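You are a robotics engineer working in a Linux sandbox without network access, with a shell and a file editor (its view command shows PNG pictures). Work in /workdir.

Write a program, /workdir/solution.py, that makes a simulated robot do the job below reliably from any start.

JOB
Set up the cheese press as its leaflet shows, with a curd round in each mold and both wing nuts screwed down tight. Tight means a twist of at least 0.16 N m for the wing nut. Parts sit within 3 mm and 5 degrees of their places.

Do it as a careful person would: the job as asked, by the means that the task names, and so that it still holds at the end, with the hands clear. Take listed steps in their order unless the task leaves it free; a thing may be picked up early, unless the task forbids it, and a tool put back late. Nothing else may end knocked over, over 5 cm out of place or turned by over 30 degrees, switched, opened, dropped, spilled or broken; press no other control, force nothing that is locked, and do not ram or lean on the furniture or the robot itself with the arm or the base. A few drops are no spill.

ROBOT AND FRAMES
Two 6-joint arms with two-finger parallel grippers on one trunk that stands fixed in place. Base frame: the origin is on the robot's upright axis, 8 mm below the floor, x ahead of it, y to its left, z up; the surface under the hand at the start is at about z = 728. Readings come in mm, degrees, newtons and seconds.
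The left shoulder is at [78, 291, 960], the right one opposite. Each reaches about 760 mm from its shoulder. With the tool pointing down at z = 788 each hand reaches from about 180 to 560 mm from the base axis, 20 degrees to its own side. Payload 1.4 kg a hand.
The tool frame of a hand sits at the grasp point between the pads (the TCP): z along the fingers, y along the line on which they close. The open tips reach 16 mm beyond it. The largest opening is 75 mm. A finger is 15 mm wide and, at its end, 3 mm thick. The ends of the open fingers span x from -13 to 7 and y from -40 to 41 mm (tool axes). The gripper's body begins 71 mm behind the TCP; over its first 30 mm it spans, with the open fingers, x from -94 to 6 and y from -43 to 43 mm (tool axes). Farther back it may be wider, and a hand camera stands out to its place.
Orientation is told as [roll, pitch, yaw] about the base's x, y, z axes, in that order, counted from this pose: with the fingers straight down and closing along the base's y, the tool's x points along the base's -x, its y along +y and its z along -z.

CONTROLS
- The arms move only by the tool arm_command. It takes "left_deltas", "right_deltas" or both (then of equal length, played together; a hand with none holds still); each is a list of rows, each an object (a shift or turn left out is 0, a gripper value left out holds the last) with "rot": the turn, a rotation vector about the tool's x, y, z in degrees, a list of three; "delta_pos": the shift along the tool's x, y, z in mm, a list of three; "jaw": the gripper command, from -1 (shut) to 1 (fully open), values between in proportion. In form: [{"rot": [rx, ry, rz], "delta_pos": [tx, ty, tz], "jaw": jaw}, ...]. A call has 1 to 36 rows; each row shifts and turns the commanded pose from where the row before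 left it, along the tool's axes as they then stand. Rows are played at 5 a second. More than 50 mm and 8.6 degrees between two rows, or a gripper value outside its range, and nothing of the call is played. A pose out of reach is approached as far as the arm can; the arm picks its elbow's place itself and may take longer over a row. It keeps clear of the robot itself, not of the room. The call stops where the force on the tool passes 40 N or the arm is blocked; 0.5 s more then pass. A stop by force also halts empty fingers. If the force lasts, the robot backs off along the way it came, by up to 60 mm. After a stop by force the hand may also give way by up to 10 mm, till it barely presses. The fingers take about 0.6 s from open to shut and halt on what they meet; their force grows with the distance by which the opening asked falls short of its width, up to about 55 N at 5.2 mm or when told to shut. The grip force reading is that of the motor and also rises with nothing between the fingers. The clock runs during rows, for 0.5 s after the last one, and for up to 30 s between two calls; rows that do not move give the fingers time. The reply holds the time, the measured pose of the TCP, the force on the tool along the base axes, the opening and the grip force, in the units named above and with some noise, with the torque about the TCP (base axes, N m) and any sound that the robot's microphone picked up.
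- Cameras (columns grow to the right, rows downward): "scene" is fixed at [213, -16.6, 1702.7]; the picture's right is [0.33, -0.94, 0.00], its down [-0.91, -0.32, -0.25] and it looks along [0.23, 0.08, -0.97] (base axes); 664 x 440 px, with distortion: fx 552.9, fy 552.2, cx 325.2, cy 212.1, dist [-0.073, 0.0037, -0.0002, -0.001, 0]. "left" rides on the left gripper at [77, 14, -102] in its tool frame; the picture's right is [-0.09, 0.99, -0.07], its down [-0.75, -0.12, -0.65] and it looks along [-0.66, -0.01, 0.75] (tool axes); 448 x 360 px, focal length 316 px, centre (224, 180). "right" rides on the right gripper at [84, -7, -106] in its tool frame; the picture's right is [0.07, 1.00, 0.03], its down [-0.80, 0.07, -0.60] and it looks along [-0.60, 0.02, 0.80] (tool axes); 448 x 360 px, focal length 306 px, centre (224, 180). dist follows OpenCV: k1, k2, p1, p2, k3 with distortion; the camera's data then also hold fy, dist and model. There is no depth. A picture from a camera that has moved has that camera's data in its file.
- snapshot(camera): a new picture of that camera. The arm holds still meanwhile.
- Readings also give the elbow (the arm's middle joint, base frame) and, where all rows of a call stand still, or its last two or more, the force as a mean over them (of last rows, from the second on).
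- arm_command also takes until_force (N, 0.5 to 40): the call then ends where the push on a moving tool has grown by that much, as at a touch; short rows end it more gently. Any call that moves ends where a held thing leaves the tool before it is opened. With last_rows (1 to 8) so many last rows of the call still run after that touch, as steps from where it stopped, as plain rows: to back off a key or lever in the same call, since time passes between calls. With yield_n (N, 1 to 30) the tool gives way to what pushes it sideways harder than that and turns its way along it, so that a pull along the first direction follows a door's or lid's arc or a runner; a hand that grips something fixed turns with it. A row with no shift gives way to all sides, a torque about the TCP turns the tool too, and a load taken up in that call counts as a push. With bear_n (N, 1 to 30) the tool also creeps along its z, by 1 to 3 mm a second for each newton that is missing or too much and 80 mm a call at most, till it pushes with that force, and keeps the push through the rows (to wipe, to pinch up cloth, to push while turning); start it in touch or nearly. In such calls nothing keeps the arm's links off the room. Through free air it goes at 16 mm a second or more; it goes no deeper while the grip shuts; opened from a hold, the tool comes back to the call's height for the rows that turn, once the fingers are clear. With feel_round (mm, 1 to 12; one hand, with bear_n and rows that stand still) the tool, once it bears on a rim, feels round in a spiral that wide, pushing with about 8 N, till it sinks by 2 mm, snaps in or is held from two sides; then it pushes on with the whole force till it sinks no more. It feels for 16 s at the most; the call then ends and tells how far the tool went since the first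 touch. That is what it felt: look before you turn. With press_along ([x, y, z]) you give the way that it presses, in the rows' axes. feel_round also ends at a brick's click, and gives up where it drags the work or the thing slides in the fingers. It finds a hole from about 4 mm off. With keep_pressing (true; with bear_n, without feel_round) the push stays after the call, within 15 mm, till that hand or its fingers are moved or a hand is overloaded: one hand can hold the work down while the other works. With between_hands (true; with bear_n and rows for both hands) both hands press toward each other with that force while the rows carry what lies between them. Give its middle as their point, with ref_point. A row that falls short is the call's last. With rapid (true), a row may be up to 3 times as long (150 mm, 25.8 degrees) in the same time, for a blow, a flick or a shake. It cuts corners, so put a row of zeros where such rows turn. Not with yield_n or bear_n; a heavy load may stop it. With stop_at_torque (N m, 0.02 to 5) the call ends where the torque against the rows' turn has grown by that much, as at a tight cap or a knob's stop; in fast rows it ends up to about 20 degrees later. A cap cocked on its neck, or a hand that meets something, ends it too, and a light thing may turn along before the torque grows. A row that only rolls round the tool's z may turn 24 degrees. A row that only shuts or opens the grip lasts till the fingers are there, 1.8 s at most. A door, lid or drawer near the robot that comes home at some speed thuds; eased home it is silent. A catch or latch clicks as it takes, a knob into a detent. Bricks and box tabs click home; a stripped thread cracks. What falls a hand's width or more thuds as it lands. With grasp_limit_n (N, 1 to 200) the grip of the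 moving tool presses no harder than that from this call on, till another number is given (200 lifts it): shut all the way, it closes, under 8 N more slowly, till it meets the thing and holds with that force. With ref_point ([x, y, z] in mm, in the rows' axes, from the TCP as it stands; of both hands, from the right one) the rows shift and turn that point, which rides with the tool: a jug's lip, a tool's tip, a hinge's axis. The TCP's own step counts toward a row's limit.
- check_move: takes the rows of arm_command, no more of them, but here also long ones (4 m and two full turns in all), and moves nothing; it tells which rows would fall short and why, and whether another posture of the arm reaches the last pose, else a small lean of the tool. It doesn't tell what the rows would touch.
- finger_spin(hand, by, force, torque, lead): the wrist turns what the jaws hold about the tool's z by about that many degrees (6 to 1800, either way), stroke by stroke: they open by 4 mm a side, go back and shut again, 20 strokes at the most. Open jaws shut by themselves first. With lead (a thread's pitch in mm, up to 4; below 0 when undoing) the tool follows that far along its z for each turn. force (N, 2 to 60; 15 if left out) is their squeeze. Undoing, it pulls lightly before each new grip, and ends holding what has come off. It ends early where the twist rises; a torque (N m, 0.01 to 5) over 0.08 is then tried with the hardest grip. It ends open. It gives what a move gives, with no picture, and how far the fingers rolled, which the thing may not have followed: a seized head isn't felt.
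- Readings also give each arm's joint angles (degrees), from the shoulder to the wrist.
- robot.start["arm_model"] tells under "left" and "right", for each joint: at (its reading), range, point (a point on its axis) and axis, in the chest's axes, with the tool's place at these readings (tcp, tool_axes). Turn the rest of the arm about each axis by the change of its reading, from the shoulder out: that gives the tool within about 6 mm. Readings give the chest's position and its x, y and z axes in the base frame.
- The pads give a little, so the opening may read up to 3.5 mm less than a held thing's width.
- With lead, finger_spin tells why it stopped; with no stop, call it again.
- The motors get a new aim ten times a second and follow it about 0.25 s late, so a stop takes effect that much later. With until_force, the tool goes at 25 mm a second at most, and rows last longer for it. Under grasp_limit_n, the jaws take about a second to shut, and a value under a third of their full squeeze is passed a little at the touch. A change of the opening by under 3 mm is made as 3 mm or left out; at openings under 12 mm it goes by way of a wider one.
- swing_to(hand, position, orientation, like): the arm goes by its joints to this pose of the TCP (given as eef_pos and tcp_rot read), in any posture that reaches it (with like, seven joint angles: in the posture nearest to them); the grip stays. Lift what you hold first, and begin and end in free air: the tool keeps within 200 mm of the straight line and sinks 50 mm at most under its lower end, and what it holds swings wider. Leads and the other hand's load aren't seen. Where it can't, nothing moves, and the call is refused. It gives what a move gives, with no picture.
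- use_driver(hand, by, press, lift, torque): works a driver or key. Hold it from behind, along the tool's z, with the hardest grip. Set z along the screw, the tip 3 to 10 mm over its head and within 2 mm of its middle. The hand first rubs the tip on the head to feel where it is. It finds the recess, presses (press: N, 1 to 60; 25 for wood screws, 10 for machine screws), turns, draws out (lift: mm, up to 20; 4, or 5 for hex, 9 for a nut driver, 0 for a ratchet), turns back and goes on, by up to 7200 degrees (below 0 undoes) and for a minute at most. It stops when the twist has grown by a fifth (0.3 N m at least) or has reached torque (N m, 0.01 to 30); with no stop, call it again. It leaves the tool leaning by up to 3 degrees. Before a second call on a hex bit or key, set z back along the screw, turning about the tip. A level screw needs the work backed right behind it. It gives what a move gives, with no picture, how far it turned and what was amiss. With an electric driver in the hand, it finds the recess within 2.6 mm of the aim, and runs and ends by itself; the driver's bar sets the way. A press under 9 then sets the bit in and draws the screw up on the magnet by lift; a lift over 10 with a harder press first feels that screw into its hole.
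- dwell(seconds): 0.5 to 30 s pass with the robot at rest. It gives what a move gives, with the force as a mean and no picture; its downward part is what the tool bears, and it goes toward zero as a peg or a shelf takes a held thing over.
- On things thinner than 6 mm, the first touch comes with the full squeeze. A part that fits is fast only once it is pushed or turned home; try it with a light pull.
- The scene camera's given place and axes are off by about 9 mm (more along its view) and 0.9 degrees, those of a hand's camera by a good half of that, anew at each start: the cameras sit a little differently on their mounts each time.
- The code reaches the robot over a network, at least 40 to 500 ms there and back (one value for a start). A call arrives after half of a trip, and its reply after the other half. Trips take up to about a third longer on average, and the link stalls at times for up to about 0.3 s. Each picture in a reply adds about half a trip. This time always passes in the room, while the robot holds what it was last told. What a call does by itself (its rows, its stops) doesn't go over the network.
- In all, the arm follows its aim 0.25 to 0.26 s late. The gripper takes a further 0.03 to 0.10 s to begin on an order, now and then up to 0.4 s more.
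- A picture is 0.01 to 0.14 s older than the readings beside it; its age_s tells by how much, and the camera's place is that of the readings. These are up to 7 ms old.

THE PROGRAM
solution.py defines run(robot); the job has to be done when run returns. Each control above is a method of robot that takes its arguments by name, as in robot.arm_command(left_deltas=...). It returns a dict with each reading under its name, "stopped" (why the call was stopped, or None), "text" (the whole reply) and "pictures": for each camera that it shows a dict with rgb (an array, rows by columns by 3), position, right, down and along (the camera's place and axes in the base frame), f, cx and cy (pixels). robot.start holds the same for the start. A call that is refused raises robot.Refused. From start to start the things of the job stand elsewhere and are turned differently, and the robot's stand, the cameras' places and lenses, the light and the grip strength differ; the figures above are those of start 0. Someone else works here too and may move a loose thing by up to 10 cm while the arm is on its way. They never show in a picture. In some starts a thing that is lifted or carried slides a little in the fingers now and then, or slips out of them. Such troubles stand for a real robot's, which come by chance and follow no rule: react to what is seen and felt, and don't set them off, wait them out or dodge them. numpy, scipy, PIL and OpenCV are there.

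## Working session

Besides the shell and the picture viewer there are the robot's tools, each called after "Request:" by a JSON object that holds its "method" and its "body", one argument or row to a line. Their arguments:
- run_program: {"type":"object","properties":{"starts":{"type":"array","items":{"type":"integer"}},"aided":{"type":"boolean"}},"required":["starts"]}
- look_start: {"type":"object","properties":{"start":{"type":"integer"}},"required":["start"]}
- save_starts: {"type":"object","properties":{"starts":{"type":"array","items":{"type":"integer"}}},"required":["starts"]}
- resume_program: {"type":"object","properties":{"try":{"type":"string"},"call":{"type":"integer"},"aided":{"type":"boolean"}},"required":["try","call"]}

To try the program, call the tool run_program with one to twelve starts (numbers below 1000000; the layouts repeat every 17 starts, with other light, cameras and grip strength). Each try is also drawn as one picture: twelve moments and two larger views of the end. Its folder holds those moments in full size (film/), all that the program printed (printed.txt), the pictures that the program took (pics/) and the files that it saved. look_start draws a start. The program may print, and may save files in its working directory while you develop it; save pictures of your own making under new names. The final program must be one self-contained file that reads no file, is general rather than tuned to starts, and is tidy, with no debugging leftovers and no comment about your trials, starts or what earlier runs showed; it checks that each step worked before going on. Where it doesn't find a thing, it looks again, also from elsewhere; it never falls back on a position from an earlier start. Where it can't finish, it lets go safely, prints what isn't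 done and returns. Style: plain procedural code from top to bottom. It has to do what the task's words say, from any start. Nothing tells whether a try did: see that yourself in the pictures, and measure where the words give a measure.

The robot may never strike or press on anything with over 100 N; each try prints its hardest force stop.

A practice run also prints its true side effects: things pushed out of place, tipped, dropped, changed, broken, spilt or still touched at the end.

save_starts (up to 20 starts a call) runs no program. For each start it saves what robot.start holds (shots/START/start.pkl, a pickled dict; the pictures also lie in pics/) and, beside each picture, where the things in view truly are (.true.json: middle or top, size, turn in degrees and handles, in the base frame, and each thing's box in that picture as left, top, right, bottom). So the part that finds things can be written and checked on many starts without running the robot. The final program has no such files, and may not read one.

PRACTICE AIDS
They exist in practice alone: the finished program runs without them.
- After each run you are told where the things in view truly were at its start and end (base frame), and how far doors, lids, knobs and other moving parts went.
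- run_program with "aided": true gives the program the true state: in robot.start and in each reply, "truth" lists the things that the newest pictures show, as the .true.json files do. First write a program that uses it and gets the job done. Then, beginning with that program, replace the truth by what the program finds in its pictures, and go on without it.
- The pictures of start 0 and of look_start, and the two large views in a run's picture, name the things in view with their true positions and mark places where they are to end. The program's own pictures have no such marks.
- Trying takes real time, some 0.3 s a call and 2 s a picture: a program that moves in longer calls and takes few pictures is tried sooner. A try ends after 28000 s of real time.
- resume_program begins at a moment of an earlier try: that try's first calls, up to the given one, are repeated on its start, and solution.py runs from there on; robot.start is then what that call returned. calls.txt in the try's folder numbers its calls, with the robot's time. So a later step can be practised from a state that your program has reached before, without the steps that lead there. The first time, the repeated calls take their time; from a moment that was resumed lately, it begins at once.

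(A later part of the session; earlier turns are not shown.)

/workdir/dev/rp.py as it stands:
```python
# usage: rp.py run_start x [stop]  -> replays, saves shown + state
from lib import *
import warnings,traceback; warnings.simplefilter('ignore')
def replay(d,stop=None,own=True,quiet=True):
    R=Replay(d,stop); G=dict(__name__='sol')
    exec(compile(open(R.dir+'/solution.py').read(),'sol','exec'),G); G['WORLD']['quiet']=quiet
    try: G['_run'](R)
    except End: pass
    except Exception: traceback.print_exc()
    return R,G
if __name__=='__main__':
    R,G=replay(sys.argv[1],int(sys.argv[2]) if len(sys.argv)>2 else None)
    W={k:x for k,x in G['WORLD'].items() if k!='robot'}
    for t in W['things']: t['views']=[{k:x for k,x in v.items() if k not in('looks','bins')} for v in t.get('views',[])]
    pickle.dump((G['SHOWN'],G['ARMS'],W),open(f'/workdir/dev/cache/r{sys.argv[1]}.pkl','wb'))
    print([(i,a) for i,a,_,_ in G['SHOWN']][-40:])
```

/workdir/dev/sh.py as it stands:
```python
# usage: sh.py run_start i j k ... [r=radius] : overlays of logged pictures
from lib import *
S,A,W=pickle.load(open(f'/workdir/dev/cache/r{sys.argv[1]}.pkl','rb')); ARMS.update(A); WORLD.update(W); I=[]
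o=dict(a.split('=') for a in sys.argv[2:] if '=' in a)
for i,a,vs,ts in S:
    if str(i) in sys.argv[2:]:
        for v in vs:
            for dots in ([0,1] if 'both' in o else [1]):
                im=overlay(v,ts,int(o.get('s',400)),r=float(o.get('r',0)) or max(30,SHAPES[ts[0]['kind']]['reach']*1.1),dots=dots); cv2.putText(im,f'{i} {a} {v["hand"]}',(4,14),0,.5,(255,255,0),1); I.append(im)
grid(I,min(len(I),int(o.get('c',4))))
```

Request:
{"method": "run_program", "body": {
  "starts": [102,108,109],
  "aided": true
}}

```text
start 102: the program ran to its end; ended at 158 s after 88 calls; force stops 0; side effects: none; picture: runs/013_start102/film.png
truly, at the start (base frame, mm): press base middle [468.0, -3.0, 829.0], turned -97.0 degrees; drip pan middle [350.0, 17.0, 752.0], turned 83.0 degrees; pressure bar middle [234.0, -2.0, 750.0], turned -97.0 degrees; curd round middle [386.0, 215.0, 760.0], turned 84.0 degrees; cheese mold middle [575.0, 203.0, 764.0], turned -162.0 degrees; wooden follower middle [567.0, 111.0, 756.0], turned -108.0 degrees; blue spring middle [455.0, 128.0, 754.0], turned 167.0 degrees; thick washer middle [311.0, 205.0, 746.0], turned -27.0 degrees; curd round middle [452.0, -211.0, 760.0], turned -65.0 degrees; cheese mold middle [562.0, -147.0, 766.0], turned -108.0 degrees; wooden follower middle [346.0, -187.0, 762.0], turned -1.0 degrees; blue spring middle [264.0, -142.0, 754.0], turned -14.0 degrees; thick washer middle [285.0, -180.0, 746.0], turned -134.0 degrees; wing nut middle [245.0, 138.0, 750.0], turned -119.0 degrees; wing nut middle [289.0, -242.0, 752.0], turned 33.0 degrees; blue work board middle [376.0, 9.0, 735.0], turned -90.0 degrees
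truly, at the end (base frame, mm): press base middle [340.0, 5.0, 829.0], turned -82.0 degrees; drip pan middle [477.0, 202.0, 752.0], turned 120.0 degrees; pressure bar middle [234.0, -2.0, 750.0], turned -97.0 degrees; curd round middle [386.0, 215.0, 760.0], turned 84.0 degrees; cheese mold middle [575.0, 203.0, 764.0], turned -162.0 degrees; wooden follower middle [567.0, 111.0, 756.0], turned -108.0 degrees; blue spring middle [454.0, 132.0, 754.0], turned 156.0 degrees; thick washer middle [311.0, 205.0, 746.0], turned -27.0 degrees; curd round middle [452.0, -211.0, 760.0], turned -65.0 degrees; cheese mold middle [563.0, -147.0, 766.0], turned -108.0 degrees; wooden follower middle [346.0, -187.0, 762.0], turned -1.0 degrees; blue spring middle [264.0, -143.0, 754.0], turned -14.0 degrees; thick washer middle [285.0, -180.0, 746.0], turned -134.0 degrees; wing nut middle [247.0, 141.0, 749.0], turned -119.0 degrees; wing nut middle [289.0, -242.0, 752.0], turned 33.0 degrees; napkin middle [280.0, -374.0, 748.0], its own corners [[359.0, -297.0, 773.0], [201.0, -307.0, 742.0], [210.0, -439.0, 733.0], [365.0, -410.0, 739.0]], 24% lying open
[52 77s] stock 1.015813886671422 [('bas', 62), ('pan', 60), ('bar', 74), ('cur', 71), ('cur', 70), ('mol', 57), ('mol', 55), ('fol', 69), ('fol', 49), ('spr', 64), ('spr', 54), ('was', 69), ('was', 68), ('nut', 52), ('nut', 47)]
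[52 77s] spot [318.   -3.  737.2] ['pan']
[52 77s] take pan [338.5  13.9 749.4] tilt 1 left 65 -11.9
[54 111s] still pan [-0.7   0.74  0.54] [0.68 0.68 0.69 0.51 0.58 0.6  0.67] 213
[56 113s] still pan [0.27 0.19 0.25] [0.67 0.69 0.52 0.58 0.6  0.68 0.69] 199
[57 115s] at [ 0.25 -0.13 -0.46]
[58 116s] closed pan 2.0 3.0474416600142655
[60 118s] grip pan [-0.2  0.  -1.3] [ 0.1   0.31 -0.08] [0.72] [168]
[62 122s] grip pan [ 0.27 -0.12 -0.05] [-0.04 -0.09 -0.01] [0.69] [168]
[69 131s] still pan [ 0.13  0.91 -0.34] [0.67] 224
[69 131s] take base [456.3  -6.3 825.5] tilt 0 left 363 -4.4
[71 136s] still base [-0.8  -0.39  0.37] [0.58 0.75 0.79 0.78 0.73 0.71 0.7 ] 117
[73 137s] still base [-0.14 -0.19  0.07] [0.74 0.79 0.77 0.73 0.71 0.7  0.72] 111
[74 139s] at [-0.72 -0.1  -0.22]
[75 140s] closed base 6.8 6.7043716520313845
[77 142s] grip base [-3.8  2.2  1.5] [-1.5 -1.2 -1.3] [0.66] [94]
[79 144s] grip base [-1.4  0.4 -0.4] [0.2 0.2 1.4] [0.36] [92]
[87 155s] still base [ 2.4 -0.8  0.7] [0.45] 121
real 207 s, robot 137 s

start 108: the program ran to its end; ended at 179 s after 90 calls; force stops 0; side effects: none; picture: runs/013_start108/film.png
truly, at the start (base frame, mm): press base middle [570.0, -97.0, 819.0], turned -176.0 degrees; drip pan middle [364.0, -27.0, 744.0], turned 79.0 degrees; pressure bar middle [242.0, -35.0, 742.0], turned -85.0 degrees; curd round middle [620.0, 33.0, 743.0], turned -90.0 degrees; cheese mold middle [511.0, 101.0, 762.0], turned 1.0 degrees; wooden follower middle [221.0, 142.0, 747.0], turned -85.0 degrees; blue spring middle [410.0, 87.0, 746.0], turned 112.0 degrees; thick washer middle [368.0, 191.0, 737.0], turned -75.0 degrees; curd round middle [211.0, -182.0, 745.0], turned 84.0 degrees; cheese mold middle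 [515.0, -237.0, 762.0], turned 138.0 degrees; wooden follower middle [378.0, -229.0, 754.0], turned 109.0 degrees; blue spring middle [307.0, -166.0, 746.0], turned 0.0 degrees; thick washer middle [316.0, -231.0, 737.0], turned 56.0 degrees; wing nut middle [445.0, 20.0, 741.0], turned -94.0 degrees; wing nut middle [305.0, -284.0, 743.0], turned -107.0 degrees; blue work board middle [404.0, -38.0, 727.0], turned -93.0 degrees
truly, at the end (base frame, mm): press base middle [364.0, -9.0, 821.0], turned 111.0 degrees; drip pan middle [480.0, 185.0, 744.0], turned -166.0 degrees; pressure bar middle [242.0, -35.0, 742.0], turned -85.0 degrees; curd round middle [620.0, 33.0, 743.0], turned -90.0 degrees; cheese mold middle [511.0, 101.0, 762.0], turned 1.0 degrees; wooden follower middle [221.0, 142.0, 747.0], turned -85.0 degrees; blue spring middle [410.0, 87.0, 746.0], turned 112.0 degrees; curd round middle [210.0, -182.0, 745.0], turned 84.0 degrees; cheese mold middle [516.0, -237.0, 762.0], turned 138.0 degrees; wooden follower middle [378.0, -229.0, 754.0], turned 109.0 degrees; blue spring middle [307.0, -166.0, 746.0], turned 0.0 degrees; thick washer middle [316.0, -231.0, 737.0], turned 56.0 degrees; wing nut middle [445.0, 20.0, 741.0], turned -94.0 degrees; wing nut middle [305.0, -284.0, 743.0], turned -107.0 degrees; folded red t-shirt middle [356.0, 367.0, 751.0], turned -91.0 degrees; napkin middle [294.0, -416.0, 739.0], its own corners [[391.0, -343.0, 746.0], [214.0, -350.0, 725.0], [240.0, -466.0, 725.0], [382.0, -461.0, 740.0]], 26% lying open
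[52 78s] stock 1.023890052969068 [('bas', 61), ('pan', 61), ('bar', 73), ('cur', 61), ('cur', 61), ('mol', 66), ('mol', 60), ('fol', 73), ('fol', 39), ('spr', 64), ('spr', 63), ('was', 71), ('was', 69), ('nut', 52), ('nut', 50)]
[52 78s] spot [345.  -21.  728.1] ['pan']
[52 78s] take pan [369.2 -24.6 740.9] tilt 1 left 59 -8.9
[54 114s] still pan [ 1.2  0.6 -0.2] [0.67 0.66 0.7  0.69 0.63 0.56 0.63] 297
[56 116s] still pan [0.32 0.21 0.77] [0.67 0.71 0.69 0.64 0.56 0.66 0.67] 265
[57 118s] at [-1.  -1.1 -1. ]
[58 119s] closed pan 2.2 3.071670158907204
[60 121s] grip pan [ 0.06 -0.14  0.58] [ 1.7 -0.1 -0.1] [0.69] [220]
[62 133s] grip pan [-0.54  0.11  0.21] [ 0.2 -2.5 -0.4] [0.67] [217]
[69 143s] still pan [ 0.99  0.16 -0.88] [0.45] 298
[69 143s] take base [577.  -91.  815.6] tilt 1 right 362 -5.4
[72 153s] still base [-0.32  0.14  0.39] [0.69 0.75 0.65 0.69 0.64 0.65 0.76] 92
[74 155s] still base [-0.31 -0.01 -0.14] [0.74 0.65 0.69 0.63 0.64 0.78 0.78] 97
[75 156s] at [ 0.4 -0.1 -1.6]
[76 158s] closed base 7.0 6.757674349595848
[78 160s] grip base [0.06 0.77 0.18] [-0.35 -0.22  0.3 ] [0.81] [77]
[80 164s] grip base [ 0.23 -0.13  0.15] [-1.1 -0.1 -2.1] [0.38] [77]
[89 176s] still base [ 0.8 -0.1  1.2] [0.46] 87
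real 270 s, robot 197 s

start 109: the program ran to its end; ended at 214 s after 115 calls; force stops 0; side effects: none; picture: runs/013_start109/film.png
truly, at the start (base frame, mm): press base middle [603.0, -11.0, 829.0], turned -80.0 degrees; drip pan middle [438.0, 14.0, 752.0], turned -87.0 degrees; pressure bar middle [363.0, -8.0, 750.0], turned 92.0 degrees; curd round middle [722.0, 63.0, 752.0], turned -82.0 degrees; cheese mold middle [523.0, 133.0, 770.0], turned 24.0 degrees; wooden follower middle [533.0, 246.0, 762.0], turned -1.0 degrees; blue spring middle [449.0, 129.0, 754.0], turned -60.0 degrees; thick washer middle [467.0, 238.0, 745.0], turned -139.0 degrees; curd round middle [556.0, -232.0, 760.0], turned -165.0 degrees; cheese mold middle [659.0, -230.0, 770.0], turned -165.0 degrees; wooden follower middle [417.0, -187.0, 762.0], turned -54.0 degrees; blue spring middle [368.0, -178.0, 754.0], turned -41.0 degrees; thick washer middle [374.0, -222.0, 745.0], turned 87.0 degrees; wing nut middle [375.0, 211.0, 749.0], turned 124.0 degrees; wing nut middle [396.0, -274.0, 751.0], turned 137.0 degrees; folded red t-shirt middle [416.0, 396.0, 760.0], turned -87.0 degrees
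truly, at the end (base frame, mm): press base middle [385.0, -2.0, 836.0], turned -103.0 degrees; drip pan middle [467.0, -62.0, 752.0], turned -92.0 degrees; pressure bar middle [503.0, -209.0, 750.0], turned 27.0 degrees; curd round middle [722.0, 63.0, 752.0], turned -82.0 degrees; cheese mold middle [523.0, 133.0, 770.0], turned 24.0 degrees; wooden follower middle [533.0, 246.0, 762.0], turned -1.0 degrees; blue spring middle [449.0, 129.0, 754.0], turned -60.0 degrees; thick washer middle [467.0, 238.0, 745.0], turned -139.0 degrees; curd round middle [556.0, -232.0, 760.0], turned -165.0 degrees; cheese mold middle [659.0, -230.0, 770.0], turned -165.0 degrees; wooden follower middle [417.0, -187.0, 762.0], turned -54.0 degrees; blue spring middle [368.0, -178.0, 754.0], turned -41.0 degrees; thick washer middle [374.0, -222.0, 745.0], turned 87.0 degrees; wing nut middle [376.0, 209.0, 749.0], turned 124.0 degrees; wing nut middle [396.0, -274.0, 751.0], turned 137.0 degrees; blue work board middle [497.0, -3.0, 735.0], turned -88.0 degrees
[52 76s] stock 1.020011314144399 [('bas', 56), ('pan', 58), ('bar', 73), ('cur', 65), ('cur', 48), ('mol', 62), ('mol', 53), ('fol', 68), ('fol', 67), ('spr', 57), ('spr', 55), ('was', 66), ('was', 66), ('nut', 44), ('nut', 42)]
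[52 76s] spot [363.   -3.  733.1] ['pan', 'bar']
[52 76s] take pan [440.2  16.3 745.4] tilt 1 right 59 -8.9
[54 110s] still pan [2.5 0.2 0.3] [0.62 0.59 0.64 0.6  0.63 0.61 0.64] 202
[56 112s] still pan [-0.73  0.5  -0.2 ] [0.59 0.63 0.6  0.63 0.61 0.65 0.67] 153
[59 116s] at [2.9 0.2 0.4]
[60 117s] closed pan 2.1 3.060033942433197
[62 119s] grip pan [-0.99  0.52  0.7 ] [1.  0.2 0.1] [0.69] [118]
[64 124s] grip pan [-1.1 -0.1  0.5] [0.26 0.14 0.05] [0.69] [121]
[72 135s] still pan [ 0.6  0.4 -4.7] [0.61] 215
[72 135s] take bar [365.8  -6.5 742.2] tilt 4 right 13 -10.4
[74 143s] still bar [2.3 0.2 0.2] [0.9  0.89 0.85 0.86 0.85 0.63 0.84] 76
[76 145s] still bar [-0.74  0.29  0.02] [0.89 0.86 0.87 0.85 0.62 0.85 0.82] 77
[77 147s] at [-0.6 -0.2 -1.7]
[78 148s] closed bar 30.8 31.21234621281861
[80 150s] grip bar [-0.91  0.64  0.23] [-0.3  1.2 -0.5] [0.86] [50]
[82 158s] grip bar [0.14 0.37 0.01] [ 0.05 -0.16 -0.09] [0.81] [50]
[91 169s] still bar [-0.23 -0.3  -0.36] [0.88] 80
[91 169s] take base [604.7  -7.3 821.2] tilt 0 right 259 -4.9
[93 177s] still base [0.25 0.44 0.1 ] [0.61 0.58 0.69 0.81 0.59 0.58 0.69] 57
[95 179s] still base [ 0.11  0.22 -0.14] [0.59 0.69 0.81 0.58 0.58 0.7  0.7 ] 50
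[97 182s] at [ 1.4  1.2 -0.4]
[98 183s] closed base 6.9 6.732074673353033
[100 185s] grip base [-2.4 -0.2  1.6] [ 0.3 -1.7  0.1] [0.43] [55]
[102 188s] grip base [ 2.  -0.7 -0.5] [-0.2  1.1 -0.7] [0.43] [53]
[109 197s] still base [-0.1  2.4 -0.3] [0.29] 41
Traceback (most recent call last):
  File "solution.py", line 1460, in run
    try: _run(R)
         ~~~~^^^
  File "solution.py", line 1434, in run
    place_base(WORLD['things'][0])
    ~~~~~~~~~~^^^^^^^^^^^^^^^^^^^^
  File "solution.py", line 1419, in place_base
    move_to(base, [spot])
    ~~~~~~~^^^^^^^^^^^^^^
  File "solution.py", line 1368, in move_to
    find_again(hand, thing)
    ~~~~~~~~~~^^^^^^^^^^^^^
  File "solution.py", line 1239, in find_again
    raise RuntimeError(f'a {thing["kind"]} is not where it was')
RuntimeError: a base is not where it was
real 286 s, robot 199 s
```

```bash
cd /workdir/dev; (python rp.py 013_start109 & python rp.py 013_start108; wait) >/dev/null; python sh.py 013_start109 59 64 77 97 100 102 s=330 c=6; cp v.png v1.png;  python sh.py 013_start108 57 60 62 75 78 80 s=330 c=6; python -c "
import cv2,numpy as np
cv2.imwrite('v.png',np.vstack([cv2.imread('v1.png'),cv2.imread('v.png')]))"
```

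```text
Traceback (most recent call last):
  File "/workdir/dev/rp.py", line 7, in replay
    try: G['_run'](R)
         ~~~~~~~~~^^^
  File "sol", line 1434, in run
  File "sol", line 1419, in place_base
  File "sol", line 1368, in move_to
  File "sol", line 1239, in find_again
RuntimeError: a base is not where it was
```

View /workdir/dev/v.png

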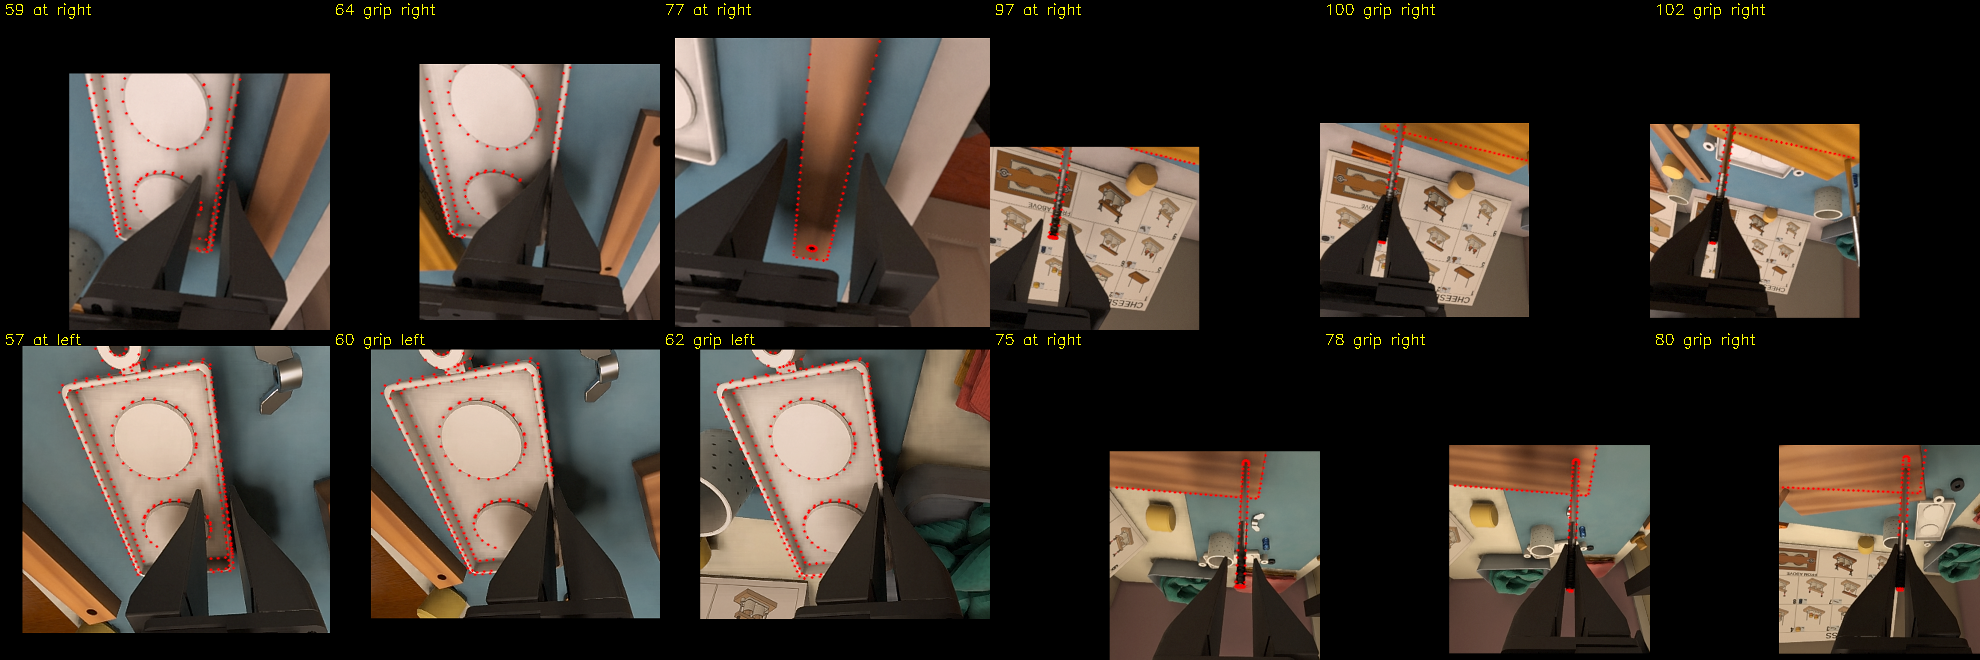

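```bash
cd /workdir && wc -l src/* dev/*.py && cat src/p1_kin.py src/p2_cam.py
```

```text
   179 src/p1_kin.py
   196 src/p2_cam.py
   244 src/p3_shape.py
   134 src/p4_move.py
   221 src/p5_find.py
   208 src/p6_plan.py
   239 src/p7_act.py
    70 dev/ba.py
    52 dev/ba2.py
    49 dev/ba3.py
     5 dev/build.py
    12 dev/common.py
    37 dev/dims.py
    14 dev/ed.py
    45 dev/kin.py
    61 dev/lib.py
     5 dev/logf.py
     9 dev/mont.py
    26 dev/rec.py
    16 dev/rp.py
    10 dev/sh.py
    11 dev/t1.py
    17 dev/t10.py
    13 dev/t11.py
    12 dev/t2.py
    16 dev/t3.py
    19 dev/t4.py
    18 dev/t5.py
    26 dev/t6.py
    12 dev/t7.py
    20 dev/t8.py
    13 dev/t9.py
    33 dev/x1.py
     2 dev/x2.py
    17 dev/x3.py
     7 dev/x4.py
  2068 total
"""Sets up the cheese press: pan, curds, molds, followers, bar, springs, washers, wing nuts.

Lengths are in mm, angles in degrees; poses are 4 x 4 matrices in the robot's base frame.
"""
import itertools

import cv2
import numpy as np
from numpy.linalg import inv, norm
from scipy import ndimage
from scipy.linalg import block_diag
from scipy.spatial.distance import cdist

# ---------------------------------------------------------------- geometry

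X, Y, Z = np.eye(3)
DOWN = np.diag([-1.0, 1.0, -1.0])


def turn(vector):
    return cv2.Rodrigues(np.radians(np.asarray(vector, float)))[0]


def turn_of(rotation):
    return np.degrees(cv2.Rodrigues(np.ascontiguousarray(rotation))[0].ravel())


def frame(place=(0, 0, 0), rotation=np.eye(3)):
    pose = np.eye(4)
    pose[:3, :3], pose[:3, 3] = rotation, place
    return pose


def carry(pose, points):
    return points @ np.swapaxes(pose[..., :3, :3], -1, -2) + pose[..., None, :3, 3]


def point(pose, local):
    return pose[:3, :3] @ local + pose[:3, 3]


def unit(vectors):
    return vectors / np.maximum(norm(vectors, axis=-1, keepdims=True), 1e-9)


def cross(a, b):
    return a[..., [1, 2, 0]] * b[..., [2, 0, 1]] - a[..., [2, 0, 1]] * b[..., [1, 2, 0]]


def dot(a, b):
    return np.einsum('...i,...i->...', a, b)


def heading(vector):
    return np.degrees(np.arctan2(vector[1], vector[0]))


def tilt(pose):
    return np.degrees(np.arccos(np.clip(pose[2, 2], -1, 1)))


def wrap(angle, period=360):
    return (angle + period / 2) % period - period / 2


# ---------------------------------------------------------------- the arms' kinematics

HANDS = ('left', 'right')
OTHER = {'left': 'right', 'right': 'left'}
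SIDE = {'left': 1, 'right': -1}
JOINT_AXES = (2, 1, 1, 1, 0, 2)
LINKS = np.array([[20, 0, 0], [0, 0, 264], [245, 0, 60], [0, 0, -74], [0, 0, 0], [-44, 0, -166.3]])
LOWEST = np.array([-148, -88, -88, -178, -88, -118])
HIGHEST = np.array([148, 118, 85, -2, 88, 118])
LINK_MASSES = np.array([0, 1.47, 0.98, 0.47, 0.4, 0.7])
LINK_CENTRES = np.array([[0, 0, 0], [0, 0, 132], [120, 0, 54], [0, 0, -55], [0, 0, -5], [0, 0, -70]])
GEAR_LAG = np.array([0.09, 0.05, 0.04, 0.05, 0.06, 0.09])
# What an arm's calibration holds: joint zeros (6), the camera's shift and turn on its bracket
# (6), the joints' flex per N m (6) and play (6) under its weight, and its foot's shift (3).
CALIBRATION = np.r_[0, -.6, .5, 0, 0, 0, np.zeros(6), 0, .045, .03, .28, .6, 0, 0, .07, .06, .12, .1, 0,
                    0, 0, 0]
CALIBRATION_SPREAD = np.r_[1.2, .5, .5, 3, 3, 3, 4, 4, 8, .35, .35, .35,
                           1e-3, .015, .02, .1, .3, 1e-3, 1e-3, .02, .02, .05, .04, 1e-3, 3, 3, 3]
JOINT_SCATTER = np.array([0.1, 0.04, 0.04, 0.05, 0.08, 0.12])

ARMS = {}
WORLD = {}


def shoulder(hand):
    return np.array([60, 300 * SIDE[hand], 960.1])


def chain(hand, angles, foot=np.eye(4)):
    """The poses of the six links and of the tool, for one or many sets of joint angles."""
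    angles = np.radians(angles)
    pose, poses = foot @ frame(shoulder(hand)), []
    for joint, axis in enumerate(JOINT_AXES):
        a, b = (axis + 1) % 3, (axis + 2) % 3
        step = np.zeros(angles.shape[:-1] + (4, 4)) + np.eye(4)
        step[..., a, a] = step[..., b, b] = np.cos(angles[..., joint])
        step[..., b, a] = np.sin(angles[..., joint])
        step[..., a, b] = -step[..., b, a]
        poses.append(pose @ step)
        pose = poses[-1] @ frame(LINKS[joint])
    return poses + [pose @ frame(rotation=DOWN)]


def forward(hand, angles):
    return chain(hand, angles)[-1]


def inverse(hand, tool):
    """The joint angles for one or many tool poses; NaN where the arm is too short."""
    rotation = tool[..., :3, :3] @ DOWN
    wrist = tool[..., :3, 3] - rotation @ LINKS[5] - shoulder(hand)
    swing = np.arctan2(wrist[..., 1], wrist[..., 0])
    c, s = np.cos(swing)[..., None], np.sin(swing)[..., None]
    out = c * rotation[..., 0, :] + s * rotation[..., 1, :]
    across = c * rotation[..., 1, :] - s * rotation[..., 0, :]
    pitch = np.arctan2(out[..., 2], rotation[..., 2, 2])
    x = np.hypot(wrist[..., 0], wrist[..., 1]) - LINKS[0, 0] - LINKS[3, 2] * np.sin(pitch)
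    z = wrist[..., 2] - LINKS[3, 2] * np.cos(pitch)
    upper, fore = norm(LINKS[1]), norm(LINKS[2])
    cosine = (x * x + z * z - upper ** 2 - fore ** 2) / (2 * upper * fore)
    bend = np.arccos(np.where(abs(cosine) <= 1, cosine, np.nan))
    lift = np.arctan2(x, z) - np.arctan2(fore * np.sin(bend), upper + fore * cosine)
    elbow = bend - np.arctan2(LINKS[2, 0], LINKS[2, 2])
    return np.degrees(np.stack([swing, lift, elbow, pitch - lift - elbow,
                                -np.arcsin(np.clip(across[..., 2], -1, 1)),
                                np.arctan2(across[..., 0], across[..., 1])], -1))


def jacobian(links, place):
    """Shift of a point on the tool (mm) and turn of the tool (degrees) per degree of each joint."""
    axes = np.array([link[:3, axis] for link, axis in zip(links, JOINT_AXES)])
    arms = place - np.array([link[:3, 3] for link in links[:6]])
    return np.vstack([np.radians(cross(axes, arms)).T, axes.T])


def joint_error_terms(hand, angles):
    """The matrix that turns a calibration into true minus read joint angles at this posture."""
    links = chain(hand, angles)
    torque = np.zeros(6)
    for k in range(1, 6):
        rise = jacobian(links, point(links[k], LINK_CENTRES[k]))[2, :k + 1]
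        torque[:k + 1] -= 9.81e-3 * LINK_MASSES[k] * np.degrees(rise)
    return np.hstack([np.eye(6), np.zeros((6, 6)), np.diag(torque), np.diag(np.tanh(torque / 0.05)), np.zeros((6, 3))])


def foot_error(hand):
    return WORLD['level'] @ frame(ARMS[hand]['calibration'][24:27])


def true_angles(hand, read, way=0):
    return read + joint_error_terms(hand, read) @ ARMS[hand]['calibration'] - GEAR_LAG * way


def motor_angles(hand, true):
    guess = true - ARMS[hand]['calibration'][:6]
    return guess + true - true_angles(hand, guess)


def read_pose(reply, hand):
    roll, pitch, yaw = reply[hand + '_tcp_rot']
    return frame(reply[hand + '_eef_pos'], turn(Z * yaw) @ turn(Y * pitch) @ turn(X * roll) @ DOWN)


def read_angles(reply, hand):
    """The motors' angles, made finer than their rounding with the help of the tool's reading."""
    j, side = reply[hand + '_joint angles'], SIDE[hand]
    angles = np.array([-side * j[0], j[1], j[3] - 90, j[4] - 90, side * (j[5] - 90), side * j[6]])
    links = chain(hand, angles)
    place = links[-1][:3, 3]
    slope = jacobian(links, place)[:3]
    return angles + slope.T @ np.linalg.solve(slope @ slope.T + 4 * np.eye(3),
                                              reply[hand + '_eef_pos'] - place)


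# ---------------------------------------------------------------- pictures and calibration

# Cross-sections of the finger on the +y side: z, least and most x, y of its pad and of its back.
FINGER = np.array([[16, 0, 6.5, 0, 2.6], [0, -12, 6, 0.1, 7], [-20, -27, 5.5, 0.3, 16],
                   [-40, -51, 5, 0.6, 24], [-52, -85, 5, 0.8, 26], [-62, -92, 5, 1, 28]])
FINGER_TIP = np.array([4.5, 1.5, 15.2])
SLIDE = np.array(list(itertools.product((-94, 2), (-48, 48), (-62, -86))), float)


def finger_sections(width):
    """The corners of the fingers' cross-sections: side, section, corner, xyz."""
    z, least, most, pad, back = FINGER.T
    corners = np.array([[most, pad, z], [most - back / 8, back, z], [least, back, z], [least, pad, z]])
    corners = corners.transpose(2, 0, 1) + Y * width / 2
    return np.array([corners, corners * [1, -1, 1]])


def camera_pose(picture):
    u, _, v = np.linalg.svd(np.array([picture['right'], picture['down'], picture['along']]).T)
    return frame(picture['position'], u @ v)


def project(view, points):
    local = (points - view['pose'][:3, 3]) @ view['pose'][:3, :3]
    depth = np.maximum(local[..., 2], 1)
    return local[..., :2] / depth[..., None] * view['f'] + view['centre'], depth


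def rays(view, pixels):
    flat = (np.asarray(pixels, float) - view['centre']) / view['f']
    return unit(np.c_[flat, np.ones(len(flat))]) @ view['pose'][:3, :3].T


def sample(image, pixels):
    """The image's values at an array (rows, columns, 2) of places; zero outside of it."""
    return cv2.remap(image, pixels.astype(np.float32), None, cv2.INTER_LINEAR)


def mount(hand):
    fix = ARMS[hand]['calibration']
    return ARMS[hand]['mount'] @ frame(fix[6:9], turn(fix[9:12]))


def locate_camera(view):
    links = chain(view['hand'], true_angles(view['hand'], view['angles'], view['way']) + view['slack'], foot_error(view['hand']))
    view['tool'] = links[-1]
    view['pose'] = links[-1] @ mount(view['hand'])
    view['jacobian'] = jacobian(links, view['pose'][:3, 3])


def gripper_free(view):
    """1 where the grippers leave the view free."""
    free = np.zeros(view['rgb'].shape[:2], np.uint8)
    free[1:-1, 1:-1] = 1
    for tool, width in ((view['tool'], view['width']), view['other']):
        pieces = [side[k:k + 2].reshape(-1, 3) for side in finger_sections(width) for k in range(len(FINGER) - 1)]
        for piece in pieces + [SLIDE]:
            outline, depth = project(view, carry(tool, piece))
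            if depth.min() > 10:
                cv2.fillConvexPoly(free, cv2.convexHull(outline.round().astype(np.int32)), 0)
    return cv2.erode(free, np.ones((5, 5))).astype(np.float32)


def edge_field(rgb, free):
    """Each pixel's colour gradient in units of the grain, as a vector at twice its angle."""
    smooth = np.log(cv2.GaussianBlur(rgb.astype(np.float32), (0, 0), 0.6) + 40)
    gx, gy = cv2.Scharr(smooth, -1, 1, 0) / 32, cv2.Scharr(smooth, -1, 0, 1) / 32
    field = np.dstack([dot(gx, gx) - dot(gy, gy), 2 * dot(gx, gy)])
    strength = np.sqrt(norm(field, axis=2)) + 1e-6
    return field / strength[..., None] / np.float32(2 * np.percentile(strength[free > 0], 35) + 0.012)


def prepare_view(view):
    locate_camera(view)
    view['free'] = gripper_free(view)
    view['colour'] = np.log(cv2.GaussianBlur(view['rgb'].astype(np.float32), (0, 0), 1.0) + 10)
    view['edges'] = edge_field(view['rgb'], view['free'])


def make_view(hand, picture, angles, way, width):
    exact = inverse(hand, camera_pose(picture) @ inv(ARMS[hand]['mount']))
    view = dict(hand=hand, rgb=np.asarray(picture['rgb'], np.uint8), f=picture['f'],
                centre=np.array([picture['cx'], picture['cy']]) - 0.5, way=way, width=width,
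                angles=exact if abs(exact - angles).max() < 3 else angles, slack=np.zeros(6),
                other=(ARMS[OTHER[hand]]['tool'], ARMS[OTHER[hand]]['width']))
    prepare_view(view)
    return view


def finger_tips(views):
    """Where the two open finger tips show in a hand's pictures, and the mask of the gripper."""
    stack = np.array([view['rgb'].max(2) for view in views], np.float32)
    light = cv2.GaussianBlur(np.sort(stack, 0)[-max(len(views) // 2, 1):].mean(0), (0, 0), 0.6)
    level = cv2.threshold(light.astype(np.uint8), 0, 255, cv2.THRESH_OTSU)[0]
    labels, _ = ndimage.label(light < level)
    gripper = np.isin(labels, labels[-40:][labels[-40:] > 0])
    fine = cv2.resize(light, None, fx=4, fy=4, interpolation=cv2.INTER_CUBIC) < level
    fine &= np.kron(ndimage.binary_dilation(gripper), np.ones((4, 4), bool))
    dark = (np.argwhere(fine)[:, ::-1] - 1.5) / 4
    view, tips = views[0], []
    for side in (1, -1):
        tip = (FINGER_TIP + Y * view['width'] / 2) * [1, side, 1]
        guess, back = project(view, carry(view['tool'], np.array([tip, tip + [-8, 3 * side, -20]])))[0]
        near = dark[norm(dark - guess, axis=1) < 60]
        reach = (near - guess) @ unit(guess - back)
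        if len(near) and reach.max() < 45:
            tips.append((tip, near[reach > reach.max() - 3].mean(0)))
    return tips, gripper


def match_features(views, gap, ratio):
    """Pairs of like features in two pictures whose rays pass within gap of each other."""
    pairs = []
    for (i, a), (j, b) in itertools.combinations(enumerate(views), 2):
        if min(len(a['spots']), len(b['spots'])) < 5:
            continue
        likeness = a['looks'] @ b['looks'].T
        first, second = np.arange(len(likeness)), likeness.argmax(1)
        rival, best = np.partition(likeness, -2, axis=1)[:, -2:].T
        ray_a, ray_b = rays(a, a['spots']), rays(b, b['spots'][second])
        between, normal = b['pose'][:3, 3] - a['pose'][:3, 3], cross(ray_a, ray_b)
        far = dot(cross(between, ray_b), normal) / np.maximum(dot(normal, normal), 1e-9)
        good = ((likeness.argmax(0)[second] == first) & (1 - best < ratio ** 2 * (1 - rival))
                & (abs(unit(normal) @ between) < gap) & (far > 80))
        if good.sum() >= 4:
            pairs.append((i, j, a['spots'][good], b['spots'][second[good]]))
    return pairs


def adjust_calibration(views, pairs, tips, tolerance):
    """One least squares step that brings matched rays together and the finger tips into place."""
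    size = len(CALIBRATION)
    spread = np.r_[CALIBRATION_SPREAD, CALIBRATION_SPREAD, np.tile(JOINT_SCATTER, len(views))]
    state = np.concatenate([ARMS[hand]['calibration'] - CALIBRATION for hand in HANDS]
                           + [view['slack'] for view in views])
    curvature, pull = np.diag(spread ** -2), state / spread ** 2
    motion = np.zeros((len(views), 6, len(state)))
    for k, view in enumerate(views):
        at = size * HANDS.index(view['hand'])
        motion[k, :, at:at + size] = view['jacobian'] @ joint_error_terms(view['hand'], view['angles'])
        motion[k, :, at + 6:at + 12] = np.kron(np.eye(2), view['pose'][:3, :3])
        motion[k, :3, at + 24:at + 27] = np.eye(3)
        motion[k, :, 2 * size + 6 * k:2 * size + 6 * k + 6] = view['jacobian']
    agreeing = 0
    for i, j, spots_a, spots_b in pairs:
        a, b = rays(views[i], spots_a), rays(views[j], spots_b)
        between, normal = views[i]['pose'][:3, 3] - views[j]['pose'][:3, 3], cross(a, b)
        turn_a, turn_b = cross(a, cross(b, between)), cross(b, cross(between, a))
        pixels = views[i]['f'] / np.sqrt(dot(turn_a, turn_a) + dot(turn_b, turn_b))
        miss = normal @ between * pixels
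        shift = normal - np.outer(normal @ between, between) / (between @ between)
        slope = np.c_[shift, np.radians(turn_a), -shift, np.radians(turn_b)] * pixels[:, None]
        weighted = slope.T * 4 / tolerance ** 2 / (1 + (miss / tolerance) ** 2) ** 2
        both = np.vstack([motion[i], motion[j]])
        curvature += both.T @ (weighted @ slope) @ both
        pull += both.T @ (weighted @ miss)
        agreeing += (abs(miss) < 1).sum()
    for k, tip, pixel in tips:
        view = views[k]
        local = point(inv(mount(view['hand'])), tip)
        lens = np.c_[np.eye(2), -local[:2] / local[2]] * view['f'] / local[2]
        slope = np.zeros((2, len(state)))
        at = size * HANDS.index(view['hand'])
        slope[:, at + 6:at + 12] = np.c_[-lens, np.radians(cross(lens, local))]
        miss = local[:2] / local[2] * view['f'] + view['centre'] - pixel
        curvature += slope.T @ slope * 2
        pull += slope.T @ miss * 2
    state -= np.linalg.solve(curvature, pull)
    for k, hand in enumerate(HANDS):
        ARMS[hand]['calibration'] = CALIBRATION + state[k * size:(k + 1) * size]
    for view, slack in zip(views, state[2 * size:].reshape(-1, 6)):
        view['slack'] = slack
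        locate_camera(view)
    return agreeing


def calibrate(views):
    """Finds the joints' zeros and the cameras' mounts from overlapping pictures of the room."""
    sift, tips = cv2.SIFT_create(900, 3, 0.01), []
    for hand in HANDS:
        own = [k for k, view in enumerate(views) if view['hand'] == hand]
        found, gripper = finger_tips([views[k] for k in own])
        tips += [(own[0], tip, pixel) for tip, pixel in found]
        room = (~ndimage.binary_dilation(gripper, iterations=5)).astype(np.uint8)
        for k in own:
            spots, looks = sift.detectAndCompute(cv2.cvtColor(views[k]['rgb'], cv2.COLOR_RGB2GRAY), room)
            views[k]['spots'] = np.array([spot.pt for spot in spots]) - 0.25
            views[k]['looks'] = np.sqrt(looks / looks.sum(1, keepdims=True)) if spots else None
    for gap, ratio, tolerances in ((60, 0.75, (40, 30, 20, 14, 10, 7, 5, 3, 2)),
                                   (6, 0.9, (3, 2, 1.5, 1, 1, 1))):
        pairs = match_features(views, gap, ratio)
        for tolerance in tolerances:
            agreeing = adjust_calibration(views, pairs, tips, tolerance)
    return agreeing
```

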